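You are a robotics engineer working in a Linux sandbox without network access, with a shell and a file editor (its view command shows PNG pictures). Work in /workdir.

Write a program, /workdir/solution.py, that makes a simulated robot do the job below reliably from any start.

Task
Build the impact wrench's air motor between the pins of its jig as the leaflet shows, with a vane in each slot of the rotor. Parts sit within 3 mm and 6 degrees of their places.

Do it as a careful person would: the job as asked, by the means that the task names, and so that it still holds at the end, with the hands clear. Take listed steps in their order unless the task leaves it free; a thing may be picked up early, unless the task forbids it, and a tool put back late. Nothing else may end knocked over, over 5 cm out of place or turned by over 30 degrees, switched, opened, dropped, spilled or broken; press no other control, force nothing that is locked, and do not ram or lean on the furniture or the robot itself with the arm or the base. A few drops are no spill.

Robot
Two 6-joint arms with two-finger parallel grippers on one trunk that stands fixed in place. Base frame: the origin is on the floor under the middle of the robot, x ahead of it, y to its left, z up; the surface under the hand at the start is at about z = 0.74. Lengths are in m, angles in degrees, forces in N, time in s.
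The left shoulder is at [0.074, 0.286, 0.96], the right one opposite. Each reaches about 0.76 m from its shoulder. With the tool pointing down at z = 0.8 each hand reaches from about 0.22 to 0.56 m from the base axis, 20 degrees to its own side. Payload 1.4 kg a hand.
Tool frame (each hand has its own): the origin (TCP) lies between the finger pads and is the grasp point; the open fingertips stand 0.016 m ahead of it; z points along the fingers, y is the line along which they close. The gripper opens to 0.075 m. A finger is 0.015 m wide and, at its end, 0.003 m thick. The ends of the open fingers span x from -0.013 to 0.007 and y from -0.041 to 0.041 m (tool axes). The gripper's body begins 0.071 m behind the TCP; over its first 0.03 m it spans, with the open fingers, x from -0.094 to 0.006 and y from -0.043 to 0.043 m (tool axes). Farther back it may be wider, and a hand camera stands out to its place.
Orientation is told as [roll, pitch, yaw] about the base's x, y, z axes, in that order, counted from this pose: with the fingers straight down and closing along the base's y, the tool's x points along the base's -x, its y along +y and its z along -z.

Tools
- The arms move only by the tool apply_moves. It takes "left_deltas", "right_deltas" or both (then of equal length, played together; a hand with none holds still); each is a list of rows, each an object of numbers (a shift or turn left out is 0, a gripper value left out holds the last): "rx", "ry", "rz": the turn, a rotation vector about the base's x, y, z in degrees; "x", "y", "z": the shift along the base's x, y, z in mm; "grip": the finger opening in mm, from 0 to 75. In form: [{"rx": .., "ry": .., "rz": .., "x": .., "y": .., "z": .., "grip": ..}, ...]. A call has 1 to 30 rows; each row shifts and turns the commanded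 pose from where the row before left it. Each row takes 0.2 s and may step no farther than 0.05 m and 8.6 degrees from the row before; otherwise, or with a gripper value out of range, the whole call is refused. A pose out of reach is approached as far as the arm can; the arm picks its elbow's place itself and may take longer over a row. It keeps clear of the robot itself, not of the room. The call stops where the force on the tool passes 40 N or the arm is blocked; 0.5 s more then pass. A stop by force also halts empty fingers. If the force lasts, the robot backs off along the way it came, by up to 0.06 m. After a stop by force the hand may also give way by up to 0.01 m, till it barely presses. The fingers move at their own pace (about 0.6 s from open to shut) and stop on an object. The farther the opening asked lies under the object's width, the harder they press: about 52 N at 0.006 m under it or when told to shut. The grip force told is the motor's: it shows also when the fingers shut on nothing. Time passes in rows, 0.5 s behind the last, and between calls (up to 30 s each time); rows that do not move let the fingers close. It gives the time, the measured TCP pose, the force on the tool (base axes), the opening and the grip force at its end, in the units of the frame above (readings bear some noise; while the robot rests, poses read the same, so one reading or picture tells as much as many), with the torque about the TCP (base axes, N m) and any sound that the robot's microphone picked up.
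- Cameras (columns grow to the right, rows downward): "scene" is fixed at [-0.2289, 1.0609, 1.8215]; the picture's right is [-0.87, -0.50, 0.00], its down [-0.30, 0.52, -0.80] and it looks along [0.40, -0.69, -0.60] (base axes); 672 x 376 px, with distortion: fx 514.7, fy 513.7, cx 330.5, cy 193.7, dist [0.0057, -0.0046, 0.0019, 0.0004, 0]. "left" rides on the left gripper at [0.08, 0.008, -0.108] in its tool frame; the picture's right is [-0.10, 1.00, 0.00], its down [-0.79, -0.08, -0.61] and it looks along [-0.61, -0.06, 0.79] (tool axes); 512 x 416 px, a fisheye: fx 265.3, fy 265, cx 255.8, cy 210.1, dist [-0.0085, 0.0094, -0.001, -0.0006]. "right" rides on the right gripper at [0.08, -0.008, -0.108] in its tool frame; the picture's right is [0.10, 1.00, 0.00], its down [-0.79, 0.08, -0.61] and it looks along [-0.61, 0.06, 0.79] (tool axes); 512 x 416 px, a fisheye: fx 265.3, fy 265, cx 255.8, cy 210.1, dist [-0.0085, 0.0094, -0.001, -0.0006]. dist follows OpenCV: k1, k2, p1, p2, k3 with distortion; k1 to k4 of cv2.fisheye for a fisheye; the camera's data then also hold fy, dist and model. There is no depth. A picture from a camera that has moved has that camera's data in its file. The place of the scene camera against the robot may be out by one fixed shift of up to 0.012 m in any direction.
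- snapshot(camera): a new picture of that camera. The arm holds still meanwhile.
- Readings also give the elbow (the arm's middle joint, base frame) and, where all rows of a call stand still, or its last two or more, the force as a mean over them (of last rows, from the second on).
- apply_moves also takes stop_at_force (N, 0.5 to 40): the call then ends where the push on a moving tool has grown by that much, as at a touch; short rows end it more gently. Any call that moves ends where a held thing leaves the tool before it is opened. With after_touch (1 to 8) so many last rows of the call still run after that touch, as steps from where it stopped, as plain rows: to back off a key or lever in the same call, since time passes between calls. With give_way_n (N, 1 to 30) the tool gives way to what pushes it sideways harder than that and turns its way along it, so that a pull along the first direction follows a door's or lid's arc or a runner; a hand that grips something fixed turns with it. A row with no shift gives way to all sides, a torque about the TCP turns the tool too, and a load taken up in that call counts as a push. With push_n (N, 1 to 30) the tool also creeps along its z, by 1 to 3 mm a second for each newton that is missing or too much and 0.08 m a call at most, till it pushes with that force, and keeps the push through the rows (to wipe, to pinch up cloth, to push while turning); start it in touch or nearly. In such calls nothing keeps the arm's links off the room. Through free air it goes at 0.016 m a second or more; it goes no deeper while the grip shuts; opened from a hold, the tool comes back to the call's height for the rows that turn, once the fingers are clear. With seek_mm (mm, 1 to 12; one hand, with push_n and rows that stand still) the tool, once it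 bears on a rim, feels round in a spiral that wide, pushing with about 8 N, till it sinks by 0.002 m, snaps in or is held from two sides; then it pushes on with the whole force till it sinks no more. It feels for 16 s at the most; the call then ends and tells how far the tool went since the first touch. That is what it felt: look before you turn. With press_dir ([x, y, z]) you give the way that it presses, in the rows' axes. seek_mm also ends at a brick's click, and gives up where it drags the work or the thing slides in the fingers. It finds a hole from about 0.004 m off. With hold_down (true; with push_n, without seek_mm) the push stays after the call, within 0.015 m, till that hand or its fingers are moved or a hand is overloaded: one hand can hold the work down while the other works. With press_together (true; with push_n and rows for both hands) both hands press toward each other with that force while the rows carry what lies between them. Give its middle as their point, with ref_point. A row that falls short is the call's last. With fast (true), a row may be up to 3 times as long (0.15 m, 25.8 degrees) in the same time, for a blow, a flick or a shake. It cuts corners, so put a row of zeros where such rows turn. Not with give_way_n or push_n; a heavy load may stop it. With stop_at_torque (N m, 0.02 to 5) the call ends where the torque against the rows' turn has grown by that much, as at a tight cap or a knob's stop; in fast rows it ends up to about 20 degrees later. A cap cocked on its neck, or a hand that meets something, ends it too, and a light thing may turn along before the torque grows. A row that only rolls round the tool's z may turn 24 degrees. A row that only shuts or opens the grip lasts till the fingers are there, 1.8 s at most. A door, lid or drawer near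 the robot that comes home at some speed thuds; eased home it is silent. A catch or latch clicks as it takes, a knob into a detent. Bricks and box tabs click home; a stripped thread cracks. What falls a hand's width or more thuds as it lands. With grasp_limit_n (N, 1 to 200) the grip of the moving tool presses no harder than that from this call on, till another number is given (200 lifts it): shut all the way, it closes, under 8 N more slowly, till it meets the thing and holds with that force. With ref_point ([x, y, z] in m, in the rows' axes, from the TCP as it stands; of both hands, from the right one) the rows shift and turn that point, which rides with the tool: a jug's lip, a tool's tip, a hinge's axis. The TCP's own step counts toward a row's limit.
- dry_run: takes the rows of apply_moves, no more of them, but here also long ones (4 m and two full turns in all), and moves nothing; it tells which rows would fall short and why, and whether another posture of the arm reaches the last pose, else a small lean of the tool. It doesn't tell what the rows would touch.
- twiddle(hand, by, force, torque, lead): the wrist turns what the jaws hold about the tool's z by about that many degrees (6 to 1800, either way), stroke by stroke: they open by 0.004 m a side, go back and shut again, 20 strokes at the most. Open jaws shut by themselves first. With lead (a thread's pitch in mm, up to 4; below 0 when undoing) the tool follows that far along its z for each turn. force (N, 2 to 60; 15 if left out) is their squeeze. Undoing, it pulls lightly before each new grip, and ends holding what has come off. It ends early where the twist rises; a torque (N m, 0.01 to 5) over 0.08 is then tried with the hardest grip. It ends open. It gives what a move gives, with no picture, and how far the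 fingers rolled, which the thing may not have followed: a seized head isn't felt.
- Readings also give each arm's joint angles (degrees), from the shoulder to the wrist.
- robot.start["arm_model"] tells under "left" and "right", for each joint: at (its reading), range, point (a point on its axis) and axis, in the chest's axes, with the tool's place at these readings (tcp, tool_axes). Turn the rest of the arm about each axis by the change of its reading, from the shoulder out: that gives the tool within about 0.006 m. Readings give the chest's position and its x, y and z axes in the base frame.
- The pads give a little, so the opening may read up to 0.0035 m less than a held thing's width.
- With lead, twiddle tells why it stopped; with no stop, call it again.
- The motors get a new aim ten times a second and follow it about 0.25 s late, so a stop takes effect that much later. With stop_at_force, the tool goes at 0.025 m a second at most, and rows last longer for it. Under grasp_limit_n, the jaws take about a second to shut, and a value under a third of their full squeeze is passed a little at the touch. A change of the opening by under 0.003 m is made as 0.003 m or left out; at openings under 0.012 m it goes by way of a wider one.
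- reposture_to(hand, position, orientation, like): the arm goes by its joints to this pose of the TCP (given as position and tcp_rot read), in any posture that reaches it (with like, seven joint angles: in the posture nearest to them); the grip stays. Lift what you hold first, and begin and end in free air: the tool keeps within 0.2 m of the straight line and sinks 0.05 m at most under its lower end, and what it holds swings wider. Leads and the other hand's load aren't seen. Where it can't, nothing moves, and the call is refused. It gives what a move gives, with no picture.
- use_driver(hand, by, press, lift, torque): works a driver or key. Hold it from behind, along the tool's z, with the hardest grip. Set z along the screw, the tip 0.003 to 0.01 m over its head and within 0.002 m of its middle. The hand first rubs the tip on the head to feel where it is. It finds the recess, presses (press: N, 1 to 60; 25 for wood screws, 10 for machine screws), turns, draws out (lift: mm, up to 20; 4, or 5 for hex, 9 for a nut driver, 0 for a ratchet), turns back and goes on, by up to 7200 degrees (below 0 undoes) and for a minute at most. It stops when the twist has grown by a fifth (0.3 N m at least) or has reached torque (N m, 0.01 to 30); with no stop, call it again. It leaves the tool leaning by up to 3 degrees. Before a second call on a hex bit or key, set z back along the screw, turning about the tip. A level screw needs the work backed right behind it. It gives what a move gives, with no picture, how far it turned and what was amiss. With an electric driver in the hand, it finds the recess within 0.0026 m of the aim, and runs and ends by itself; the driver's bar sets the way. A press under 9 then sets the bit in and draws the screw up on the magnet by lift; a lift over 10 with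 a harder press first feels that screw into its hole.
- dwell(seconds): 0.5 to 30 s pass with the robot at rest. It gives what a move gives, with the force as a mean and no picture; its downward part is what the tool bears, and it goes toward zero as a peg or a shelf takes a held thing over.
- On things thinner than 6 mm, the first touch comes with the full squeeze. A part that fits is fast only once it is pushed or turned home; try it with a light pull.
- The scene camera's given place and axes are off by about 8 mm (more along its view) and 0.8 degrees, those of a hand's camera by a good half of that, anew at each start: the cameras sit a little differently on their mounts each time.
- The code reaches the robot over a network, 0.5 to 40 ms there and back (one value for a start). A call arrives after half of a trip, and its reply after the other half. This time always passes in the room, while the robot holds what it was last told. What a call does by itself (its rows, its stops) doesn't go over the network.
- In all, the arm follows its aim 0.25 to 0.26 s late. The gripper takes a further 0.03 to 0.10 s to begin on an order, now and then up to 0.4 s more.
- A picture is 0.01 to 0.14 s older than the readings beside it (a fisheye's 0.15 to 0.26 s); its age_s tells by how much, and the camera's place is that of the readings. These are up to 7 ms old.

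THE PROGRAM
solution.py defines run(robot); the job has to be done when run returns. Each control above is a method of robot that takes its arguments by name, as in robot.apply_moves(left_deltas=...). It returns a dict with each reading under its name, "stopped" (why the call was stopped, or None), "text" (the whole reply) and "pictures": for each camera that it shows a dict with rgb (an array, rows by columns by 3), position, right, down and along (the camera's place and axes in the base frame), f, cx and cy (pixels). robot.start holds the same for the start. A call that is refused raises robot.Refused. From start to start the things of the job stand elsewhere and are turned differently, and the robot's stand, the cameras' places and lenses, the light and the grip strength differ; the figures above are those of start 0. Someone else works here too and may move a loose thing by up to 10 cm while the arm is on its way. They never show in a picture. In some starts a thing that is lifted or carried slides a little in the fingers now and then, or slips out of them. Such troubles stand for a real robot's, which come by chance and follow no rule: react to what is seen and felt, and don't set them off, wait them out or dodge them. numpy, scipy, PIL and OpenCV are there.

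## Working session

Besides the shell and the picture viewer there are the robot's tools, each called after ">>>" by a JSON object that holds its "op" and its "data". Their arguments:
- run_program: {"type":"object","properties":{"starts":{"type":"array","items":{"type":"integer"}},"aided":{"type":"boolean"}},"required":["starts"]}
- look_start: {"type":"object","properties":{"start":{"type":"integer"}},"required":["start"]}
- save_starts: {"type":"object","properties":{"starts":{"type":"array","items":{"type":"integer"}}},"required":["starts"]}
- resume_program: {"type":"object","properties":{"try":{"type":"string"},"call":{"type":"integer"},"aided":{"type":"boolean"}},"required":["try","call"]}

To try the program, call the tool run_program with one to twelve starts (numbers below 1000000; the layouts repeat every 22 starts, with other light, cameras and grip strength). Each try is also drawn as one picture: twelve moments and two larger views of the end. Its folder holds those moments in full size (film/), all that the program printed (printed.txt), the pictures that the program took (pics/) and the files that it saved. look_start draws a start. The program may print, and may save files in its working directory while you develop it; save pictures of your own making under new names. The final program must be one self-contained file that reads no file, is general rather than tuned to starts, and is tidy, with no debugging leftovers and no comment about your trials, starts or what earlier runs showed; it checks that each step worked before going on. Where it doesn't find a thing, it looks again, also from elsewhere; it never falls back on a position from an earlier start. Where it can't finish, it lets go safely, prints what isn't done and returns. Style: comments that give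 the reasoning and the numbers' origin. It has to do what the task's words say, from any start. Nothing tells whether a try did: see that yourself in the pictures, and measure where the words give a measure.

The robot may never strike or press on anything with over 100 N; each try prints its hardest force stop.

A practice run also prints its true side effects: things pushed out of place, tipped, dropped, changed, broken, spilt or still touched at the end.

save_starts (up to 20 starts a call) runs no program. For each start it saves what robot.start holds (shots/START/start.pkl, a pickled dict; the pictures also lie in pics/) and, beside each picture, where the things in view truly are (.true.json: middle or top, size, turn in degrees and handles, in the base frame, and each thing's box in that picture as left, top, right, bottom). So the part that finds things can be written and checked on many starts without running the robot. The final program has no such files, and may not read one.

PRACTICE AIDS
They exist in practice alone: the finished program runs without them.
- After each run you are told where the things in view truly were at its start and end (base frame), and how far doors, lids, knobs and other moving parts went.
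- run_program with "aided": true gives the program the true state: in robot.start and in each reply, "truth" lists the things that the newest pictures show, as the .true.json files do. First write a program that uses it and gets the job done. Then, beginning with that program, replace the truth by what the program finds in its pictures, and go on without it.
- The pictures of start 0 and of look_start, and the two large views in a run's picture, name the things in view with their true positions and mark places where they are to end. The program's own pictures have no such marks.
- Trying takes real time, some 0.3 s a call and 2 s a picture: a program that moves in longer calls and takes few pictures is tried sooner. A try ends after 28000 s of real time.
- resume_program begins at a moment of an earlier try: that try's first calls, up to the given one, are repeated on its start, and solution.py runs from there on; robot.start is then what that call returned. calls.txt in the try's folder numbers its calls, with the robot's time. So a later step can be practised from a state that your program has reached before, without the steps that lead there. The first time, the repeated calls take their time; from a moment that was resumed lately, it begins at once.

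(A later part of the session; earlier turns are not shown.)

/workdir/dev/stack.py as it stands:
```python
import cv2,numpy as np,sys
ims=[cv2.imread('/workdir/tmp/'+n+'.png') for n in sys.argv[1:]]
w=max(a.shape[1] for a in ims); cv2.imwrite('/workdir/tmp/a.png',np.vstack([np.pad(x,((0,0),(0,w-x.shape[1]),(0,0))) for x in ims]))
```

```bash
cd /workdir && cat src/80_moves* dev/drops.py dev/hooks.py
```

```text
# ---------------------------------------------------------------- taking things up and setting them down

PAD = 11.0  # the middle of the pads' ends lies this far ahead of the TCP


class Grasps:
    """Ways to hold a thing: tool poses (p, R) in its frame, and what each is worth beforehand.

    `place` gives the middle of the pads' ends for each lean, as (back from the axis, height).
    `width` is what the fingers meet, `opening` how wide they come, `lift` how far up they are clear of it.
    """

    def __init__(self, shape, yaws, leans, places, width, opening, lift):
        rows = [(yaw, lean, *place) for yaw in yaws for lean in leans for place in places(lean)]
        self.yaw, self.lean, back, height = np.array(rows, float).T
        self.R = attitude(self.yaw, self.lean)
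        self.p = np.outer(height, EZ) - back[:, None] * (attitude(self.yaw, 0) @ -EX) - PAD * self.R[..., 2]
        clear = Hand(opening, whole=True).gap((shape.points - self.p[:, None]) @ self.R).min(1) > 1
        self.worth = np.where(clear, -0.15 * np.abs(self.lean - 15) - 0.5 * np.abs(back), -np.inf)
        self.width, self.opening, self.lift = width, opening, lift
        self.release = min(OPEN, max(width + 9, 13))  # under 12 mm the fingers go by way of a wider opening

    def tools(self, pose, which):
        return pose @ self.p[which], pose.R @ self.R[which]

    def holds(self, arm):
        """The pads give a little, so the opening reads less than the width."""
        return max(self.width - 3.5, 0.8) < arm.opening < self.width + 2


def tip_drop(lean):
    """How far the fingers' lowest corner lies below the middle of the pads' ends."""
    return 5 * np.cos(np.radians(lean)) + 6.5 * np.abs(np.sin(np.radians(lean)))


def ring_grasps(shape):
    """Across the outside, away from the notches; an end plate with the fingertips 2 mm above its underside."""
    yaws = [yaw for yaw in range(0, 360, 6) if abs(wrap(yaw - 90, 180)) > 27]
    places = lambda lean: [(0, max(2 + tip_drop(lean), shape.HEIGHT - 13))]
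    grasps = Grasps(shape, yaws, range(0, 51, 5), places, 2 * shape.RADIUS, OPEN, 35)
    grasps.worth -= 0.2 * np.maximum(np.abs(wrap(grasps.yaw, 180)) - 40, 0)  # a notch shows best when it faces the camera
    return grasps


def shaft_grasps(pose):
    """Of a rotor that stands, all round; of one that lies, with the fingers closing level."""
    yaws, leans = range(0, 360, 10), range(0, 51, 5)
    if pose.tilt > 20:
        yaws, leans = [heading(-pose.R[2])], range(40, 66, 5)
    grasps = Grasps(Rotor(), yaws, leans, lambda lean: [(0, 52)], 2 * Rotor.SHAFT_R, 34, 30)
    grasps.worth -= np.maximum(grasps.lean - 45, 0)  # leaning farther, the camera gets too low to see into the cylinder
    return grasps


def lying_grasps(pose):
    """Of a rotor that lies: from above, either way round, with the pads' ends a little past its axis.
    First by the body, then by the shaft, for when the body lies against something."""
    leans = [side * lean for side in (1, -1) for lean in range(40, 141, 5)]
    for radius, past, heights, lift in ((Rotor.RADIUS, 2, (14, 20), 45), (Rotor.SHAFT_R, 5, (52,), 35)):
        places = lambda lean: [(-past * np.sign(lean), height) for height in heights]
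        grasps = Grasps(Rotor(), heading(pose.R[2]) + np.array([0, 180]), leans, places, 2 * radius, 2 * radius + 24, lift)
        grasps.worth += 0.15 * (np.abs(grasps.lean - 15) - np.abs(np.abs(grasps.lean) - 90))
        yield grasps


def vane_grasps():
    """By the faces, at the top, so that most of it can go into its slot."""
    places = lambda lean: [(back, Vane.HEIGHT - 5) for back in (-4.5, -3, -1.5, 0, 1.5, 3)]
    return Grasps(Vane(), [0, 180], range(5, 51, 5), places, 2 * Vane.HALF_Y, 24, 28)


class Move:
    """A plan: this arm takes the thing with the tool at `grasp` in the thing's frame, and brings it to `goal`."""

    def __init__(self, arm, thing, grasps, which, goal, merit):
        self.arm, self.thing, self.grasps, self.goal, self.merit = arm, thing, grasps, goal, merit
        self.grasp = Pose(grasps.p[which], grasps.R[which])


class Handling(Bench):
    def rate(self, arm, thing, grasps, poses, which, openings, lift):
        """How well the grasps `which` (columns) suit a thing at each of some poses (rows)."""
        merits = np.full((len(poses), len(which)), -np.inf)
        if which.any():
            p, R = (np.concatenate(parts) for parts in zip(*(grasps.tools(pose, which) for pose in poses)))
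            merits[:, which] = self.ease(arm, p, R, openings, [0, lift], self.known(thing)).reshape(len(poses), -1)
        return merits

    def taking(self, arm, thing, grasps, starts, which):
        return grasps.worth + self.rate(arm, thing, grasps, starts, which & (grasps.worth > -np.inf), [grasps.opening], grasps.lift + 10)

    def setting(self, arm, thing, grasps, goals, which):
        lift = max(grasps.lift, OVER_ALL - (goals[0] @ thing.shape.points)[:, 2].min())
        return self.rate(arm, thing, grasps, goals, which, [grasps.width, grasps.release], 40 if thing.holder is self.jig else lift)

    def plan(self, thing, grasps, goals, worths=0.0):
        """The best move of a thing to one of these goals, or None."""
        # Away from the jig, heights are seen to some mm only.
        start, moves = max(thing.pose, on_table(thing.shape, thing.pose), key=lambda pose: pose.p[2]), []
        for arm in self.arms:
            taking = self.taking(arm, thing, grasps, [start], True)[0]
            merits = self.setting(arm, thing, grasps, goals, taking > -np.inf) + taking + np.reshape(worths, (-1, 1))
            goal, grasp = np.unravel_index(merits.argmax(), merits.shape)
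            moves.append(Move(arm, thing, grasps, grasp, goals[goal], merits.max()))
        return max((move for move in moves if move.merit > -np.inf), key=lambda move: move.merit, default=None)

    def plan_stopover(self, thing, grasps, stops, later_grasps, goals):
        """A move to one of these poses on the table; best to one from which a single move leads to a goal."""
        onward = np.full(len(stops), -100.0)
        for arm in self.arms:
            setting = self.setting(arm, thing, later_grasps, goals, later_grasps.worth > -np.inf).max(0)
            onward = np.maximum(onward, (self.taking(arm, thing, later_grasps, stops, setting > -np.inf) + setting).max(1))
        return self.plan(thing, grasps, stops, onward)

    def close_on(self, move):
        """Brings the fingers around a thing, looking at it on the way, and shuts them."""
        arm, thing, grasps = move.arm, move.thing, move.grasps
        planned, name = thing.pose, thing.shape.NAME
        self.travel(arm, (thing.pose @ move.grasp).moved(EZ * grasps.lift))
        arm.fingers(grasps.opening)
        for lift in (10, 0, 0, 0, None):
            view = self.look(arm)
            if not self.see(view, thing, 8 if lift else 4) or np.abs(thing.pose.minus(planned)).max() > 15:
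                raise Trouble(f"the {name} is not where it was")
            miss = np.abs((thing.pose @ move.grasp).minus(view.tool))
            if miss[:3].max() < 1.3 and miss[3:].max() < 3:
                break
            if lift is None and miss.max() > 4 or arm.reading.p[2] > arm.aim.p[2] + 9:
                raise Trouble(f"the hand doesn't get to the {name}")
            if lift:
                arm.move((thing.pose @ move.grasp).moved(EZ * lift))
            elif lift is not None:
                arm.come_down(thing.pose @ move.grasp)
        arm.fingers(0)
        if not grasps.holds(arm):
            arm.fingers(grasps.opening)
            raise Trouble(f"the fingers missed the {name}")
        # The pads have centred it between them.
        grip = view.tool.inv() @ thing.pose
        arm.held, arm.squeezed = thing, arm.opening
        thing.grip = grip.moved(-EY * (grip @ (EZ * (move.grasp @ (EZ * PAD))[2]))[1])

    def pick(self, move):
        self.close_on(move)
        move.thing.holder = None
        move.arm.move(move.arm.goal.moved(EZ * (move.grasps.lift + 10)), pace=6)

    def let_go(self, move):
        arm, thing = move.arm, move.thing
        thing.pose, thing.grip, arm.held = arm.goal @ thing.grip, None, None
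        arm.fingers(move.grasps.release)
        arm.move(arm.goal.moved(EZ * move.grasps.lift), pace=6)

    def set_down(self, move, pose):
        """On the table. The aim lies 3 mm too low, so that the thing surely bears on it."""
        arm, thing = move.arm, move.thing
        self.travel(arm, pose.moved(EZ * 15) @ thing.grip.inv())
        self.look(arm)
        arm.move(pose.moved(-EZ * 3) @ thing.grip.inv(), pace=3)
        self.let_go(move)
        thing.pose = pose

    def miss(self, arm, base, target, load_free=True):
        """How far the held thing is from a pose in the frame of the thing `base`, along that pose's axes."""
        view = self.look(arm, load_free)
        if not self.see(view, base):
            raise Trouble(f"the {base.shape.NAME} is not to be seen")
        return ((base.pose @ target).inv() @ view.tool @ arm.held.grip).minus(Pose())

    def align(self, arm, base, target, within):
        """Brings the held thing to a pose in free air; `within` is what will do along its x and y."""
        slacks = []
        for attempt in range(6):
            arm.come_down(base.pose @ target @ arm.held.grip.inv())
            miss = self.miss(arm, base, target)
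            if (np.abs(miss) < np.r_[within, 1.5, 1, 1, 1.5] * (1 + 0.2 * attempt)).all():
                return
            slacks.append(arm.slack)
            arm.slack = np.mean(slacks, axis=0)  # part of each miss is chance, which the next one won't repeat
        if np.abs(miss).max() > 2.5:
            raise Trouble(f"the hand doesn't bring the {arm.held.shape.NAME} to its place")

    def lower(self, arm, base, target, wiggle=()):
        """Lowers the held thing to a pose; tells how far it stays above that.

        The arm gives by about 1 mm per newton up and down, so a thing that stands on a rim bears on it lightly,
        and a wiggle (shifts along the thing's x and y, and turns about its z) lets it find the opening.
        """
        steps = [(0, 0, 0), *wiggle, (0, 0, 0)]
        arm.move(*(base.pose @ target @ upright((x, y, 0), yaw) @ arm.held.grip.inv() for x, y, yaw in steps), pace=4, turning=2)
        slack = arm.slack
        miss = self.miss(arm, base, target, load_free=False)
        arm.slack = slack  # what holds the thing back is no error of the arm's
        if np.hypot(*miss[:2]) > 4.5:
            raise Trouble(f"the {arm.held.shape.NAME} has gone down beside its place")
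        return miss[2]

    def enter(self, arm, base, rim, within, *patterns):
        """Starts the held thing into an opening; `rim` is its pose where it meets that.
        Pictures tell least about the distance from the camera, so later tries aim a little nearer and farther."""
        for size, farther in ((4, 0), (5, -1.5), (6, 1.5)):
            sight = unit((base.pose @ rim.p - arm.goal @ arm.mount.p) * [1, 1, 0])
            aim = rim.moved(farther * sight @ base.pose.R)
            self.align(arm, base, aim.moved(EZ * 3), within)
            for wiggle in [()] + [pattern(size) for pattern in patterns]:
                if self.lower(arm, base, aim.moved(-EZ * 7), wiggle) < 3.5:
                    return
        raise Trouble(f"the {arm.held.shape.NAME} doesn't go in")

    def seat(self, arm, base, goal):
        """Lowers the held thing till it is at its goal; each further try aims lower, and so presses harder."""
        for beyond, wiggle in ((0, ()), (3, ()), (3, spiral(2.5)), (6, spiral(4))):
            if self.lower(arm, base, goal.moved(-EZ * beyond), wiggle) < 2.5 + beyond:
                return
        raise Trouble(f"the {arm.held.shape.NAME} doesn't go down to its seat")


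def spiral(size):
    """Friction and backlash swallow the first 2 mm of a wiggle."""
    return [(*(radius * level(36 * step)[:2]), 0.6 * radius * np.sin(0.4 * step))
            for step, radius in enumerate(np.linspace(1.5, size, int(10 * size)))]


def zigzag(size):
    return [(0, y, 0) for x, y, yaw in spiral(size)]


def twist(size):
    return [(0, 0, share * size) for share in (0.5, -0.5, 1, -1)]
# forced drops: the fingers open at a random point of a carry to the jig
import random
DROPS={'black end plate':1,'cylinder':1,'rotor':3,'bronze end plate':0}
_follow=Arm.follow
_armed=[None]
def follow(self,aims,pace,turning=6.0):
    if _armed[0] is None or not self.held: return _follow(self,aims,pace,turning)
    share=_armed[0]; _armed[0]=None
    rows=[]; play=self.play; self.play=rows.extend; _follow(self,aims,pace,turning); del self.play
    length=np.cumsum([np.linalg.norm([r['x'],r['y'],r['z']]) for r in rows]); k=int(np.searchsorted(length,share*length[-1]))
    rows[k]['grip']=min(75,self.opening+14); thing,self.held=self.held,None
    self.play(rows[:k+4]); self.aim=self.reading; self.fingers(0); self.held=thing
    L('FORCED drop',thing.shape.NAME,'share %.2f'%share)
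    self.take_readings(self.robot.dwell(seconds=0.5))
Arm.follow=follow
_put=Job.put_in
def put_in(self,move,*a):
    name=move.thing.shape.NAME
    if DROPS.get(name):
        DROPS[name]-=1; _armed[0]=_rng.uniform(0.15,1)
    return _put(self,move,*a)
Job.put_in=put_in
_fv=Job.fit_vane
def fit_vane(self):
    print('rotor is in'); self.empty=[]; self.bronze.holder=self.jig
Job.fit_vane=fit_vane
_init=Job.__init__
def init(self,robot):
    global _rng
    _rng=random.Random(int(os.getcwd().split('start')[-1])); _init(self,robot)
Job.__init__=init

# ---- development hooks (not part of the final program)
import pickle, time, traceback, builtins, os, glob
np.set_printoptions(precision=1,suppress=True,linewidth=170)
_log=open('log.txt','w'); _n=[0]; _t0=time.process_time(); _calls=[0]
def L(*a):
    builtins.print(f'[{_calls[0]}]',*a,file=_log,flush=True)
_print=print
def print(*a): L('PRINT',*a); _print(_calls[0],*a)
_names={'black end plate':'black','motor cylinder':'cyl','slotted rotor':'rotor','bronze end plate':'bronze','fibre vane':'vane','vane rack':'rack'}
TRUTH={}
class Spy:
    def __init__(s,r): s.r=r; s.start=r.start; s.Refused=r.Refused; s.truth=None
    def __getattr__(s,n):
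        f=getattr(s.r,n)
        def g(**k):
            _calls[0]+=1; o=f(**k)
            for l in o.get('text','').split('\n'):
                if 'short' in l or 'reach' in l: L('TEXT',l[:200])
            if o.get('stopped') or 'sound' in o.get('text','').lower() or 'hear' in o.get('text','').lower(): L('STOP/SOUND',n,o.get('stopped'),[l for l in o['text'].split('\n') if 'sound' in l.lower() or 'hear' in l.lower()])
            if n=='snapshot':
                s.pic=o['pictures'][k['camera']]; s.picn=_calls[0]; t=o.get('truth')
                if t: TRUTH[s.picn]=[(_names[x['name']],*np.round(1000*np.array(x['centre'])).astype(int).tolist(),int(x['yaw']),int(x['tilt'])) for x in (t['things'] if isinstance(t,dict) else t) if x['name'] in _names]
            return o
        return g
VIEWS={}
def P(p): return f'{p.p} y{p.yaw:.1f} t{p.tilt:.1f}' if p else 'None'
_look=Bench.look
def look(self,arm,*a):
    v=_look(self,arm,*a)
    v.n=self.robot.picn; VIEWS[v.n]=state(self,arm,v.tool); v.rec=VIEWS[v.n]
    L('look',arm.side,'A' if v.anchored else '-','tool',v.tool.p,'corr',v.tool.minus(self.calibration.true(arm,arm.reading)),'lag',arm.reading.minus(arm.aim)[:3],'open %.1f'%arm.opening,'F',arm.force,('held '+P(v.tool@arm.held.grip)) if arm.held else '')
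    return v
def things_of(b): return [(type(t.shape).__name__,(t.pose.p,t.pose.R) if t.pose else None,(t.grip.p,t.grip.R) if t.grip else None) for t in b.things]
def state(b,arm,tool):
    return dict(pic=b.robot.pic,side=arm.side,tool=(tool.p,tool.R),mount=(arm.mount.p,arm.mount.R),opening=arm.opening,things=things_of(b))
Bench.look=look
def seeing(name):
    f=getattr(Bench,name)
    def see(self,view,thing,*a,**k):
        before=thing.pose; ok=f(self,view,thing,*a,**k)
        if thing is self.jig or name=='see' and thing.holder is self.jig: return ok
        if thing.holder is self.rack:
            if not ok: L('  see vane False')
            return ok
        L(' ',name,thing.shape.NAME,ok,'%.2f/%d'%(_last[0].score,_last[0].count),P(thing.pose if ok else _last[0].pose),'moved',thing.pose.minus(before) if before and ok else '')
        if hasattr(view,'rec'): view.rec['things']=things_of(self)
        return ok
    setattr(Bench,name,see)
seeing('see'); seeing('see_seated')
_last=[None]; _locate=locate
def locate(*a,**k):
    _last[0]=_locate(*a,**k); return _last[0]
_find=Bench.find
def find(self,thing,*a):
    ok=_find(self,thing,*a); L('find',thing.shape.NAME,ok,P(thing.pose) if ok else '','cpu %.0f'%(time.process_time()-_t0))
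    if thing is self.leaflet or not ok:
        for k,v in enumerate(self.overview): VIEWS[10000*self.surveys+k]=dict(pic=v.pic,side='',tool=(v.tool.p,v.tool.R),mount=((v.tool.inv()@v.pose).p,(v.tool.inv()@v.pose).R),opening=75,things=things_of(self))
    return ok
Bench.find=find
_ff=find_fallen
def find_fallen(views,shape,spot,known):
    t=time.process_time(); f=_ff(views,shape,spot,known); L('  fallen',shape.NAME,[v.n for v in views],'spot',spot.p,'%.2f'%f.score,P(f.pose),'head %.0f'%heading(f.pose.R[:,2]),'%.0fs'%(time.process_time()-t)); return f
_vi=View.__init__
def vi(self,pic): _vi(self,pic); self.pic=pic
View.__init__=vi
_mg=Bench.measure_grip
def mg(self,view,thing,others):
    before=thing.grip; _mg(self,view,thing,others)
    f=fit(view,thing.shape,thing.grip,play_in_grip(thing),others,(1.2,)); L('  grip %.2f/%d'%(f.score,f.count),thing.grip.minus(before))
Bench.measure_grip=mg
_sf=shows_filled
def shows_filled(view,pose,known):
    r=_sf(view,pose,known); L('  slot %.0f'%pose.yaw,r); return r
_plan=Handling.plan
def plan(self,thing,*a,**k):
    t=time.process_time(); m=_plan(self,thing,*a,**k)
    def att(T): z=T.R[:,2]; yaw=heading(np.cross(T.R[:,1],EZ)); return f'yaw {yaw:.0f} lean {np.degrees(np.arctan2(z@level(yaw),-z[2])):.0f}'
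    if m: L('plan',thing.shape.NAME,m.arm.side,'merit %.0f'%m.merit,'pick',att(thing.pose@m.grasp),'set',att(m.goal@m.grasp),'goal',P(m.goal),'%.1fs'%(time.process_time()-t))
    else: L('plan',thing.shape.NAME,'none %.1fs'%(time.process_time()-t))
    return m
Handling.plan=plan
def traced(cls,name):
    f=getattr(cls,name)
    def g(self,*a,**k):
        L('>>',name,*[P(x) if isinstance(x,Pose) else x for x in a if isinstance(x,(Pose,int,float))])
        try: r=f(self,*a,**k)
        except Trouble as e: L('<< TROUBLE',name,e); raise
        if isinstance(r,float): L('<<',name,'%.1f'%r)
        return r
    setattr(cls,name,g)
for _m in ('align','lower','let_go','close_on','set_down','enter','seat'): traced(Handling,_m)
_miss=Handling.miss
def miss(self,*a,**k):
    m=_miss(self,*a,**k); L('  miss',m); return m
Handling.miss=miss
# checkpoints: tmp/resume.txt names one to go on from
class _Pk(pickle.Pickler):
    def persistent_id(s,o):
        if isinstance(o,type) and globals().get(o.__name__) is o and o.__module__==Pose.__module__: return o.__name__
        if isinstance(o,Spy): return '@robot'
        if isinstance(o,View): return '@view'
class _Un(pickle.Unpickler):
    def persistent_load(s,i): return s.robot if i=='@robot' else None if i=='@view' else globals()[i]
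_step=Job.step
def step(self):
    with open(f'ck{_calls[0]}.pkl','wb') as f: _Pk(f).dump(self.__dict__)
    L('STEP',self.missing()[:1],len(self.missing()),'doubt' if self.in_doubt else ''); _step(self)
Job.step=step
_ji=Job.__init__
def ji(self,robot):
    if robot.start['time_s']>0.5:
        f=open('/workdir/tmp/resume.txt').read().strip(); u=_Un(open(f,'rb')); u.robot=robot; self.__dict__.update(u.load()); _calls[0]=int(os.path.basename(f)[2:-4])
    else: _ji(self,robot)
Job.__init__=ji
_run=run
def run(robot):
    try: _run(Spy(robot))
    except BaseException:
        L(traceback.format_exc()); _print(traceback.format_exc()[-600:])
    finally:
        L('cpu %.0f'%(time.process_time()-_t0)); pickle.dump(VIEWS,open('views.pkl','wb')); pickle.dump(TRUTH,open('truth.pkl','wb'))
```

```bash
cd /workdir && cat src/40_chain* src/50_arm*
```

```text
# ---------------------------------------------------------------- an arm's joints

def angle_about(axis, a, b):
    """The angle from a to b about an axis that is square to both."""
    return np.degrees(np.arctan2((np.cross(a, b) * axis).sum(-1), (a * b).sum(-1)))


class Chain:
    """The arm as the robot tells it: a waist, three parallel joints (shoulder, elbow, wrist),
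    a sideways joint, and the tool's roll, whose axes meet."""
    # Close to a straight elbow (14 degrees) the tool lies centimetres from where it is read.
    LEAST_ELBOW = 30.0

    def __init__(self, model, chest):
        used = [0, 1, 3, 4, 5, 6]  # the model lists a seventh joint that these arms lack
        mirrored = np.sign(model["axis"][0][2])  # the left arm counts three of its joints the other way
        signs = np.array([mirrored, 1, 1, 1, mirrored, mirrored])[:, None]
        self.at = np.array(model["at"])[used] * signs[:, 0]
        self.low, self.high = np.sort(np.array(model["range"])[used] * signs).T
        self.low[2] = self.LEAST_ELBOW
        self.points = chest @ (1000 * np.array(model["point"])[used])
        self.axes = unit(np.array(model["axis"])[used] * signs) @ chest.R.T
        self.tool = chest @ Pose(1000 * np.array(model["tcp"]), Rotation.from_matrix(np.transpose(model["tool_axes"])).as_matrix())
        waist, shoulder, elbow, wrist, sideways, roll = self.points
        centre = roll + (sideways - roll) @ self.axes[5] * self.axes[5]
        self.centre = self.tool.inv() @ centre
        self.shoulder = np.linalg.norm((shoulder - waist)[:2]), shoulder[2]
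        self.links = np.linalg.norm([elbow - shoulder, wrist - elbow, centre - wrist], axis=1)
        self.zero = self.at - self._angles(self.tool.p, self.tool.R)

    def forward(self, joints):
        """The tool's pose, and a point on each joint's axis with its direction."""
        pose, points, axes = Pose(), [], []
        for point, axis, R in zip(self.points, self.axes, turn(self.axes * (joints - self.at)[:, None])):
            points.append(pose @ point)
            axes.append(pose.R @ axis)
            pose = pose @ Pose(point - R @ point, R)
        return pose @ self.tool, np.array(points), np.array(axes)

    def _angles(self, p, R):
        upper, fore, drop = self.links
        centre = p + R @ self.centre - self.points[0] * [1, 1, 0]
        outward = unit(centre * [1, 1, 0])
        across = np.cross(EZ, outward)
        sideways = unit(np.cross(across, R[..., 2]))
        down = np.cross(sideways, across)
        span = centre - drop * down - outward * self.shoulder[0] - EZ * self.shoulder[1]
        length = np.linalg.norm(span, axis=-1)
        bend = np.arccos(np.clip((length ** 2 - upper ** 2 - fore ** 2) / (2 * upper * fore), -1, 1))
        shoulder = angle_about(across, EZ, span) - np.degrees(np.arctan2(fore * np.sin(bend), upper + fore * np.cos(bend)))
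        wrist = angle_about(across, -EZ, down) - shoulder - np.degrees(bend)
        return np.stack([angle_about(EZ, EX, outward), shoulder, np.degrees(bend), wrist,
                         angle_about(sideways, down, R[..., 2]), angle_about(R[..., 2], sideways, R[..., 0])], -1)

    def inverse(self, p, R):
        """The joint angles for one tool pose or for many; a pose too far away gets a straight elbow."""
        middle = (self.low + self.high) / 2
        return middle + wrap(self.zero + self._angles(p, R) - middle)

    def room(self, joints):
        """How many degrees are left to the nearest end of a joint's range."""
        return np.minimum(joints - self.low, self.high - joints).min(-1)

# ---------------------------------------------------------------- moving an arm
# The room's frame is the jig's: the origin lies on the table under its middle, x points away from its label.

class Trouble(Exception):
    """A step did not work out; whoever started it looks again and tries anew."""


FINGERS_DOWN = np.diag([-1.0, 1.0, -1.0])
TABLE = 740.0  # height in the base frame
OPEN = 75.0
OVER_ALL = 100.0  # loads travel this high: the pins and the rotor's shaft end 86 mm above the table


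def attitude(yaw, lean):
    """The tool with its fingers closing level. They lean by `lean` from straight down toward the heading `yaw`."""
    angles = np.stack(np.broadcast_arrays(-np.asarray(lean, float), yaw), -1)
    return Rotation.from_euler("yz", angles, degrees=True).as_matrix() @ FINGERS_DOWN


class Calibration:
    """Tells where the tools truly are from where they are read, and learns that from sightings of the jig.

    Offsets of the joints and a sag under gravity explain the readings' error to about 1 mm and 0.25 degrees;
    the rest is play. They are kept in a Kalman filter, with the place of the robot's base.
    """
    BASE = [25, 25, 4, 0.3, 0.3, 3]
    ARM = [1.5, 1.5, 1.5, 3, 2.5, 1] + [0.7] * 3 + [1, 1, 1, 0.25, 0.25, 0.25]  # offsets, sag, the hand on its flange
    PLAY = np.diag([1.3, 1.3, 1.3, 0.25, 0.25, 0.25]) ** 2

    def __init__(self):
        self.base = Pose(-EZ * TABLE)
        self.covariance = np.diag(self.BASE + 2 * self.ARM) ** 2
        self.values = np.zeros(len(self.covariance))

    def parts(self, arm, values):
        """The base's pose, the arm's offsets and sags, and the hand's pose on its flange."""
        offsets, sag, flange = np.split(values[6:].reshape(2, -1)[int(arm.side == "right")], [6, 9])
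        return self.base.moved(values[:3], values[3:6]), offsets, sag, Pose(flange[:3], turn(flange[3:]))

    def error(self, arm, reading, values):
        """The error as two factors: the true pose is first @ reading @ second."""
        base, offsets, sag, flange = self.parts(arm, values)
        joints = arm.chain.inverse(reading.p, reading.R)
        tool, points, axes = arm.chain.forward(joints)
        levers = (np.cross(tool @ [-20, 0, -90] - points[1:4], -EZ) * axes[1:4]).sum(1) / [300, 300, 100]
        bent = arm.chain.forward(joints + offsets + np.r_[0, sag * levers, 0, 0])[0]
        return base @ bent @ tool.inv(), flange

    def joints(self, arm, p, R):
        """The joints' readings for many tool poses in the room, with the sag as it is over the jig."""
        base, offsets, sag, _ = self.parts(arm, self.values)
        return arm.chain.inverse(base.inv() @ p, base.R.T @ R) - offsets - np.r_[0, sag * [1.4, 0.8, 0.4], 0, 0]

    def true(self, arm, reading, values=None):
        first, second = self.error(arm, reading, self.values if values is None else values)
        return first @ reading @ second

    def reading_for(self, arm, pose):
        reading = self.base.inv() @ pose
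        for _ in range(3):
            first, second = self.error(arm, reading, self.values)
            reading = first.inv() @ pose @ second.inv()
        return reading

    def slopes(self, arm, reading):
        """How the jig would seem to move with each of the values."""
        back = self.true(arm, reading).inv()
        return np.column_stack([(self.true(arm, reading, self.values + 0.01 * step) @ back).minus(Pose()) / 0.01
                                for step in np.eye(len(self.values))])

    def learn(self, arm, reading, jig):
        slopes = self.slopes(arm, reading)
        miss = jig.pose.minus(Pose())
        spread = slopes @ self.covariance @ slopes.T + self.PLAY + np.linalg.inv(jig.information + 1e-3 * np.eye(6))
        # A sighting far from all that was seen before tells more about the moment than about the arm.
        spread *= max(1.0, miss @ np.linalg.solve(spread, miss) / 20)
        gain = self.covariance @ slopes.T @ np.linalg.inv(spread)
        self.values = self.values - gain @ miss
        self.covariance = self.covariance - gain @ slopes @ self.covariance


class Arm:
    def __init__(self, robot, side, calibration):
        self.robot, self.side, self.calibration = robot, side, calibration
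        self.outward = 1 if side == "left" else -1
        start = robot.start
        self.chain = Chain(start["arm_model"][side], Pose(1000 * np.array(start["chest position"]), np.transpose(start["chest axes"])))
        self.held, self.squeezed = None, 0.0  # the thing between the fingers, and the opening as they shut on it
        self.take_readings(start)
        self.aim = self.reading  # what the arm was last told, in the terms of its readings
        self.slack = np.zeros(6)  # how far the last picture showed the tool from where that should put it
        self.told_mount = self.mount = self.reading.inv() @ View(start["pictures"][side]).told
        self.correction = Pose()  # from the calibration's pose of the tool to the one last seen
        self.travelled = True
        self.failed_at = []  # the tool's poses where a step went wrong; other ways are tried first from then on

    def take_readings(self, reply):
        rotation = Rotation.from_euler("xyz", reply[self.side + "_tcp_rot"], degrees=True).as_matrix() @ FINGERS_DOWN
        self.reading = Pose(1000 * np.array(reply[self.side + "_position"]), rotation)
        self.opening = 1000 * reply[self.side + "_grip_width"]
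        self.force = np.array(reply[self.side + "_contact_force"])
        if reply.get("stopped"):
            self.aim = self.reading  # the robot goes on from where the tool is
        if self.held and self.opening < self.squeezed / 2:
            thing, self.held = self.held, None
            thing.lose(self.calibration.true(self, self.reading) @ thing.grip)
            raise Trouble(f"the {thing.shape.NAME} has slipped from the fingers")

    @property
    def goal(self):
        """Where the tool should be, going by what it was told."""
        return self.calibration.true(self, self.aim).moved(self.slack[:3], self.slack[3:])

    def play(self, rows):
        for first in range(0, len(rows), 30):
            reply = self.robot.apply_moves(**{self.side + "_deltas": rows[first:first + 30]})
            self.take_readings(reply)
            if reply["stopped"]:
                raise Trouble(f"the {self.side} arm was stopped ({reply['stopped']})")

    def follow(self, aims, pace, turning=6.0):
        """Goes through these aims by rows of at most `pace` mm and `turning` degrees."""
        rows = []
        for aim in aims:
            step = aim.minus(self.aim)
            for left in range(int(max(np.linalg.norm(step[:3]) / pace, np.linalg.norm(step[3:]) / turning)) + 1, 0, -1):
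                row = (aim.minus(self.aim) / left).round(1)  # the robot takes rows in tenths
                rows.append(dict(zip(("x", "y", "z", "rx", "ry", "rz"), row.tolist())))
                self.aim = self.aim.moved(row[:3], row[3:])
        self.play(rows)

    def aim_for(self, pose):
        return self.calibration.reading_for(self, pose.moved(-self.slack[:3], -self.slack[3:]))

    def move(self, *poses, pace=10.0, turning=6.0):
        """A short way through poses in the room."""
        self.follow([self.aim_for(pose) for pose in poses], pace, turning)

    def come_down(self, pose):
        """Friction and backlash leave each joint up to 0.3 degrees behind, which swallows a small step.
        So a fine move goes by way of a pose above, from which each joint arrives from the same side each time."""
        aim = self.aim_for(pose)
        joints = self.chain.inverse(aim.p + EZ * 10, aim.R)
        swung = self.chain.forward(joints + [0.6, -0.6, -0.2, 0.7, 1.6, -1.5])[0]  # sideways these cancel at the TCP
        self.follow([swung, aim], pace=4)

    def fingers(self, opening):
        self.play([{"grip": float(np.clip(opening, 0, OPEN))}])

    def lowest(self, pose):
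        """The height of the lowest point of the hand and its load."""
        points = Hand(self.opening).points
        if self.held:
            points = np.vstack([points, self.held.grip @ self.held.shape.points])
        return (pose @ points)[:, 2].min()

    def within_reach(self, aim, margin=0.5, elbow=Chain.LEAST_ELBOW):
        """An aim in free air, drawn toward the arm's waist till the joints have this margin and the elbow this bend."""
        inward = unit((self.chain.points[0] - aim.p) * [1, 1, 0])
        shifts = np.outer(np.arange(0, 150, 3.0), inward)
        joints = self.chain.inverse(aim.p + shifts, np.tile(aim.R, (len(shifts), 1, 1)))
        lack = np.maximum(margin - self.chain.room(joints), elbow - joints[:, 2]).clip(0)
        return aim.moved(shifts[lack.round().argmin()])

    def travel(self, pose):
        """Up, across over everything on the table, and down to a pose."""
        start = self.goal
        self.slack, self.correction, self.travelled = np.zeros(6), Pose(), True
        high = lambda at: at.moved(EZ * max(0.0, OVER_ALL - self.lowest(at)))
        first, last = (self.within_reach(self.aim_for(high(at))) for at in (start, pose))
        ends = [self.chain.inverse(aim.p, aim.R) for aim in (first, last)]
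        count = int(max(np.linalg.norm(last.p - first.p) / 28, np.abs(ends[1] - ends[0]).max() / 6)) + 1
        across = []
        for share in np.arange(count + 1) / count:
            # Turning as the joints would keeps them within their ranges.
            aim = Pose(first.p + share * (last.p - first.p), self.chain.forward(ends[0] + share * (ends[1] - ends[0]))[0].R)
            # On the move, an elbow that is nearly straight overshoots to its end.
            across.append(self.within_reach(self.aim_for(high(self.calibration.true(self, aim))), 4, 48))
        self.follow([first, *across, last, self.aim_for(pose)], pace=30, turning=8)
        # In free air the tool trails its aim by 3 mm at most. More shows that a row fell short, and the robot went on from there.
        for most in (4, 4, 12):
            if np.abs(self.reading.minus(self.aim) * [1, 1, 1, 2, 2, 2]).max() < most:
                return
            self.aim = self.reading
            self.move(pose)
        raise Trouble(f"the {self.side} arm doesn't get to where it is to go")

    def park(self):
        """Out of the other arm's way, beside its own shoulder."""
        pose = self.calibration.true(self, Pose([260, 400 * self.outward, TABLE + 250], attitude(20 * self.outward, 0)))
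        if np.linalg.norm(pose.p - self.goal.p) > 60:
            self.travel(pose)
```

```bash
cd /workdir && cat dev/show.py dev/l.sh dev/ed.py tmp/f1.py dev/ck.py; ls runs | tail -20; dev/l.sh 029_start244 150 260 | head -70
```

```text
# show.py run cols size which [zoom] : overlays of looks. which: comma list of call numbers or a:b ; zoom: class name to crop round
exec(open('/workdir/dev/common.py').read())
def load_view(rec):
    v=View(rec['pic']); T=[(globals()[n](),Pose(*p) if p else None,Pose(*g) if g else None) for n,p,g in rec['things']]
    v.place(Pose(*rec['tool']),Pose(*rec['mount']),[(Hand(rec['opening']),Pose())]+[(s,g) for s,p,g in T if g]); v.T=T
    return v
def draw(v,size,zoom=None,marks=True):
    items=[]; crop=[0,0,512,416]; hand=v.hand; known=[(s,p) for s,p,g in v.T if p and not g]; pts=[]
    for s,p,g in v.T:
        if g: v.hand=hand[:1]; e=placed(visible_edges(v,s,v.tool@g,known),v.tool@g); v.hand=hand
        elif p: e=placed(visible_edges(v,s,p,[k for k in known if k[0] is not s]),p)
        else: continue
        if len(e):
            items.append(e)
            if zoom and (type(s).__name__ in zoom.split('+') or 'held' in zoom and g): pts.append(v.pixels(e[:,:3]))
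    if zoom and zoom[0].isdigit(): crop=[int(x) for x in zoom.split(',')]
    elif pts:
        a=np.vstack(pts); c=(a.min(0)+a.max(0))/2; r=np.ptp(a,axis=0).max()/2+15
        crop=[*np.maximum(c-r,0).astype(int),*np.minimum(c+r,[512,416]).astype(int)]
    return overlay(v,items if marks else [],size,crop)
if __name__=='__main__':
    ims=[]
    for run in sys.argv[1].split(','):
        V=pickle.load(open(glob.glob(f'/workdir/runs/*{run}/views.pkl')[-1],'rb')); w=sys.argv[4]
        ns=[n for n in V if int(w.split(':')[0])<=n<=int(w.split(':')[1])] if ':' in w else [int(x) for x in w.split(',')]
        for n in ns:
            im=draw(load_view(V[n]),int(sys.argv[3]),sys.argv[5] if len(sys.argv)>5 and sys.argv[5]!='-' else None,len(sys.argv)<7); cv2.putText(im,f'{run[-6:]}:{n}',(4,14),0,.5,(0,255,255),1); ims.append(im)
    sheet(ims,int(sys.argv[2]),'/workdir/tmp/a.png')
#!/bin/bash
# l.sh run from to : terser log
/workdir/dev/lg.sh $1 $2 $3 | sed 's/corr.*lag/lag/; s/ F \[[^]]*\]//; s/moved.*//; s/ look right/ R/; s/ look left/ L/; s/tool //; s/ t0\.[0-9]//g' | cut -c1-${4:-130}
def sub(p,a,b):
    import glob
    p=glob.glob(f'/workdir/src/{p}*')[0] if '/' not in p else p
    s=open(p).read(); assert s.count(a)==1,(p,a,s.count(a)); open(p,'w').write(s.replace(a,b))
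def cut(p,a,b,new):
    import glob
    p=glob.glob(f'/workdir/src/{p}*')[0] if '/' not in p else p
    s=open(p).read(); assert s.count(a)==1,(p,a,s.count(a)); i=s.index(a); j=s.index(b,i+len(a)) if b else len(s); open(p,'w').write(s[:i]+new+s[j:])
__name__='x'
exec(open('/workdir/dev/show.py').read())
import time
def views_of(run,ns):
    V=pickle.load(open(glob.glob(f'/workdir/runs/*{run}/views.pkl')[-1],'rb')); return [load_view(V[n]) for n in ns]
for run,ns,spot in (('028_start230',(216,219,222),(68,-131)),('028_start230',(288,291,294),(70,-128)),('028_start230',(360,363,366),(70,-130)),('028_start227',(203,207,211),(-82,-11)),('028_start230',(226,229,232),(23,334))):
    vs=views_of(run,ns); known=[(s,p) for s,p,g in vs[0].T if p and not g and not isinstance(s,Rotor)]
    t=time.process_time(); f=find_fallen(vs,Rotor(),Pose((*spot,0)),known); print(run,ns,'%.2f'%f.score,f.pose@(EZ*20),'tilt %.0f head %.0f'%(f.pose.tilt,heading(f.pose.R[:,2])),'%.1fs'%(time.process_time()-t))
# load a checkpoint into an offline Job whose robot follows its aims exactly
exec(open('/workdir/dev/common.py').read())
class _Un(pickle.Unpickler):
    def persistent_load(s,i): return None if i[0]=='@' else globals()[i]
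def checkpoint(run,n):
    job=Job.__new__(Job); job.__dict__.update(_Un(open(glob.glob(f'/workdir/runs/*{run}/ck{n}.pkl')[-1],'rb')).load()); return job
def att(T): z=T.R[:,2]; yaw=heading(np.cross(T.R[:,1],EZ)); return f'{yaw:4.0f}/{np.degrees(np.arctan2(z@level(yaw),-z[2])):2.0f}'
def dry(job,show=True):
    def follow(self,aims,pace,turning=6):
        for a in aims:
            if show: print(self.side[0],a.p.round(),att(a),self.chain.inverse(a.p,a.R).round())
        self.aim=self.reading=aims[-1]
    Arm.follow=follow
026_start208
026_start209
026_start210
026_start211
026_start212
027_start212
028_start226
028_start227
028_start229
028_start230
028_start233
028_start234
028_start237
028_start238
029_start242
029_start244
029_start245
029_start246
029_start247
029_start250
[160] find rack True [-75.4 -166.3 3.] y-90.7 cpu 61
[160] find bronze end plate True [-140.9 -43.5 1.] y-53.1 cpu 63
[164] L A [-0.5 -1. 119.5] lag [-0.9 -0.8 1.5] open 74.9 
[167] L A [-1.3 -0.9 117.5] lag [-0. 0.4 0.4] open 74.9 
[170] L A [0.4 2.1 117.2] lag [-0.4 0.5 -0.2] open 74.9 
[170] fallen cylinder [164, 167, 170] spot [0. 0. 0.] 0.00 [0.1 3.2 -5.] y152.0 t9.4 head 96 30s
[173] L - [83.1 7.1 118.4] lag [-1. -0.9 0.4] open 74.9 
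[176] L A [83.3 7.8 114.9] lag [-1.2 -0.2 -1.5] open 74.9 
[180] R A [86.9 7. 118.5] lag [0.9 -1.6 0.4] open 74.9 
[180] fallen cylinder [173, 176, 180] spot [84. 8. 0.] 0.00 [65.2 22.7 14.3] y56.5 t92.4 head -90 17s
[183] R - [84.8 -63.3 119.2] lag [0.8 0.7 1.3] open 74.9 
[187] L - [84.4 -65.1 119.4] lag [0.3 -1. 1.5] open 74.9 
[191] R A [84.2 -65.7 119.8] lag [-0.6 -0.4 1.9] open 74.9 
[191] fallen cylinder [183, 187, 191] spot [84. -64. 0.] 0.16 [73.7 -54.4 39.4] y129.0 t88.1 head 13 17s
[195] L A [-65.5 89.5 119.5] lag [1. -0.2 0.7] open 74.9 
[198] L A [-66.4 90.5 117.9] lag [-0.6 0.4 -0.9] open 74.9 
[201] L A [-67.5 91.4 116.8] lag [-0.8 0.8 -0.3] open 74.9 
[201] fallen cylinder [195, 198, 201] spot [-66. 90. 0.] 0.43 [-49.9 76.7 25.8] y-110.9 t89.1 head 145 16s
[201] find cylinder True [-49.9 76.7 25.8] y-110.9 t89.1 cpu 165
[201] find rotor True [-25.6 -165.4 17.7] y29.1 t1.3 cpu 167
[201] STEP ['cylinder'] 9 
[201] plan cylinder none 0.1s
[201] plan cylinder left merit -41 pick yaw -35 lean -1 set yaw -35 lean 0 goal [-103.7 12.4 26.8] y-110.9 t90.0 5.2s
[201] >> close_on
[205] L A [-60.7 84.9 81.4] lag [0.1 0.2 0.8] open 60.0 
[205] see cylinder True 0.43/275 [-49.8 76.7 25.9] y-116.3 t89.1 
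[208] L - [-61.7 83.9 44.7] lag [-0. -0.2 0.4] open 60.0 
[208] see cylinder True 0.46/262 [-49. 76.4 26.4] y-134.4 t89.1 
[208] << TROUBLE close_on the cylinder is not where it was
[208] PRINT the cylinder is not where it was; looking again
[208] STEP ['cylinder'] 9 doubt
[213] L A [0.3 0.3 117.9] lag [-0.1 0.1 0.2] open 60.0 
[213] see_seated cylinder False 0.26/224 [2.3 0.4 28.3] y-62.6 
[216] L A [-0. -0.2 118.8] lag [0.8 0.8 1.] open 60.0 
[216] see_seated cylinder False 0.29/277 [-2.5 -2.6 27.8] y19.2 
[242] find rack True [-73.6 -166. -0.2] y-90.6 t1.4 cpu 187
[242] find bronze end plate True [-140.8 -43.9 0.7] y-55.2 cpu 189
[246] L A [-66.6 88.9 120.7] lag [-0.6 -0.4 1.4] open 74.9 
[249] L A [-66.8 90.3 118.9] lag [-1.3 0.3 -0.3] open 74.9 
[252] L A [-66.7 90.2 116.7] lag [-0.3 -0.3 -0.3] open 74.9 
[252] fallen cylinder [246, 249, 252] spot [-66. 90. 0.] 0.43 [-49.9 76.7 26.2] y-112.9 t89.3 head 144 16s
[252] find cylinder True [-49.9 76.7 26.2] y-112.9 t89.3 cpu 215
[252] find rotor True [-26.2 -166.7 18.5] y-30.8 t1.1 cpu 217
[252] STEP ['cylinder'] 9 
[252] plan cylinder none 0.1s
[252] plan cylinder left merit -42 pick yaw -36 lean 9 set yaw -36 lean 10 goal [-113.7 14.4 26.9] y-112.9 t90.0 6.0s
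[252] >> close_on
[256] L A [-63.7 86.8 81.8] lag [0.2 -0. 0.8] open 60.0 
[256] see cylinder True 0.45/264 [-50.3 76.6 26.1] y-111.9 t89.3 
[259] L A [-65.3 85.1 45.4] lag [-0.7 0.8 1.6] open 60.0 
[259] see cylinder True 0.45/272 [-50.8 76.4 25.9] y-129.8 t89.2 
```

```bash
cd /workdir && python dev/show.py 029_start244 3 420 195,198,201,205,208 Cylinder && cp tmp/a.png tmp/b.png && python dev/show.py 029_start244 3 420 195,198,201,205,208 Cylinder nomarks && python dev/stack.py b a
```

```text
(no output)
```

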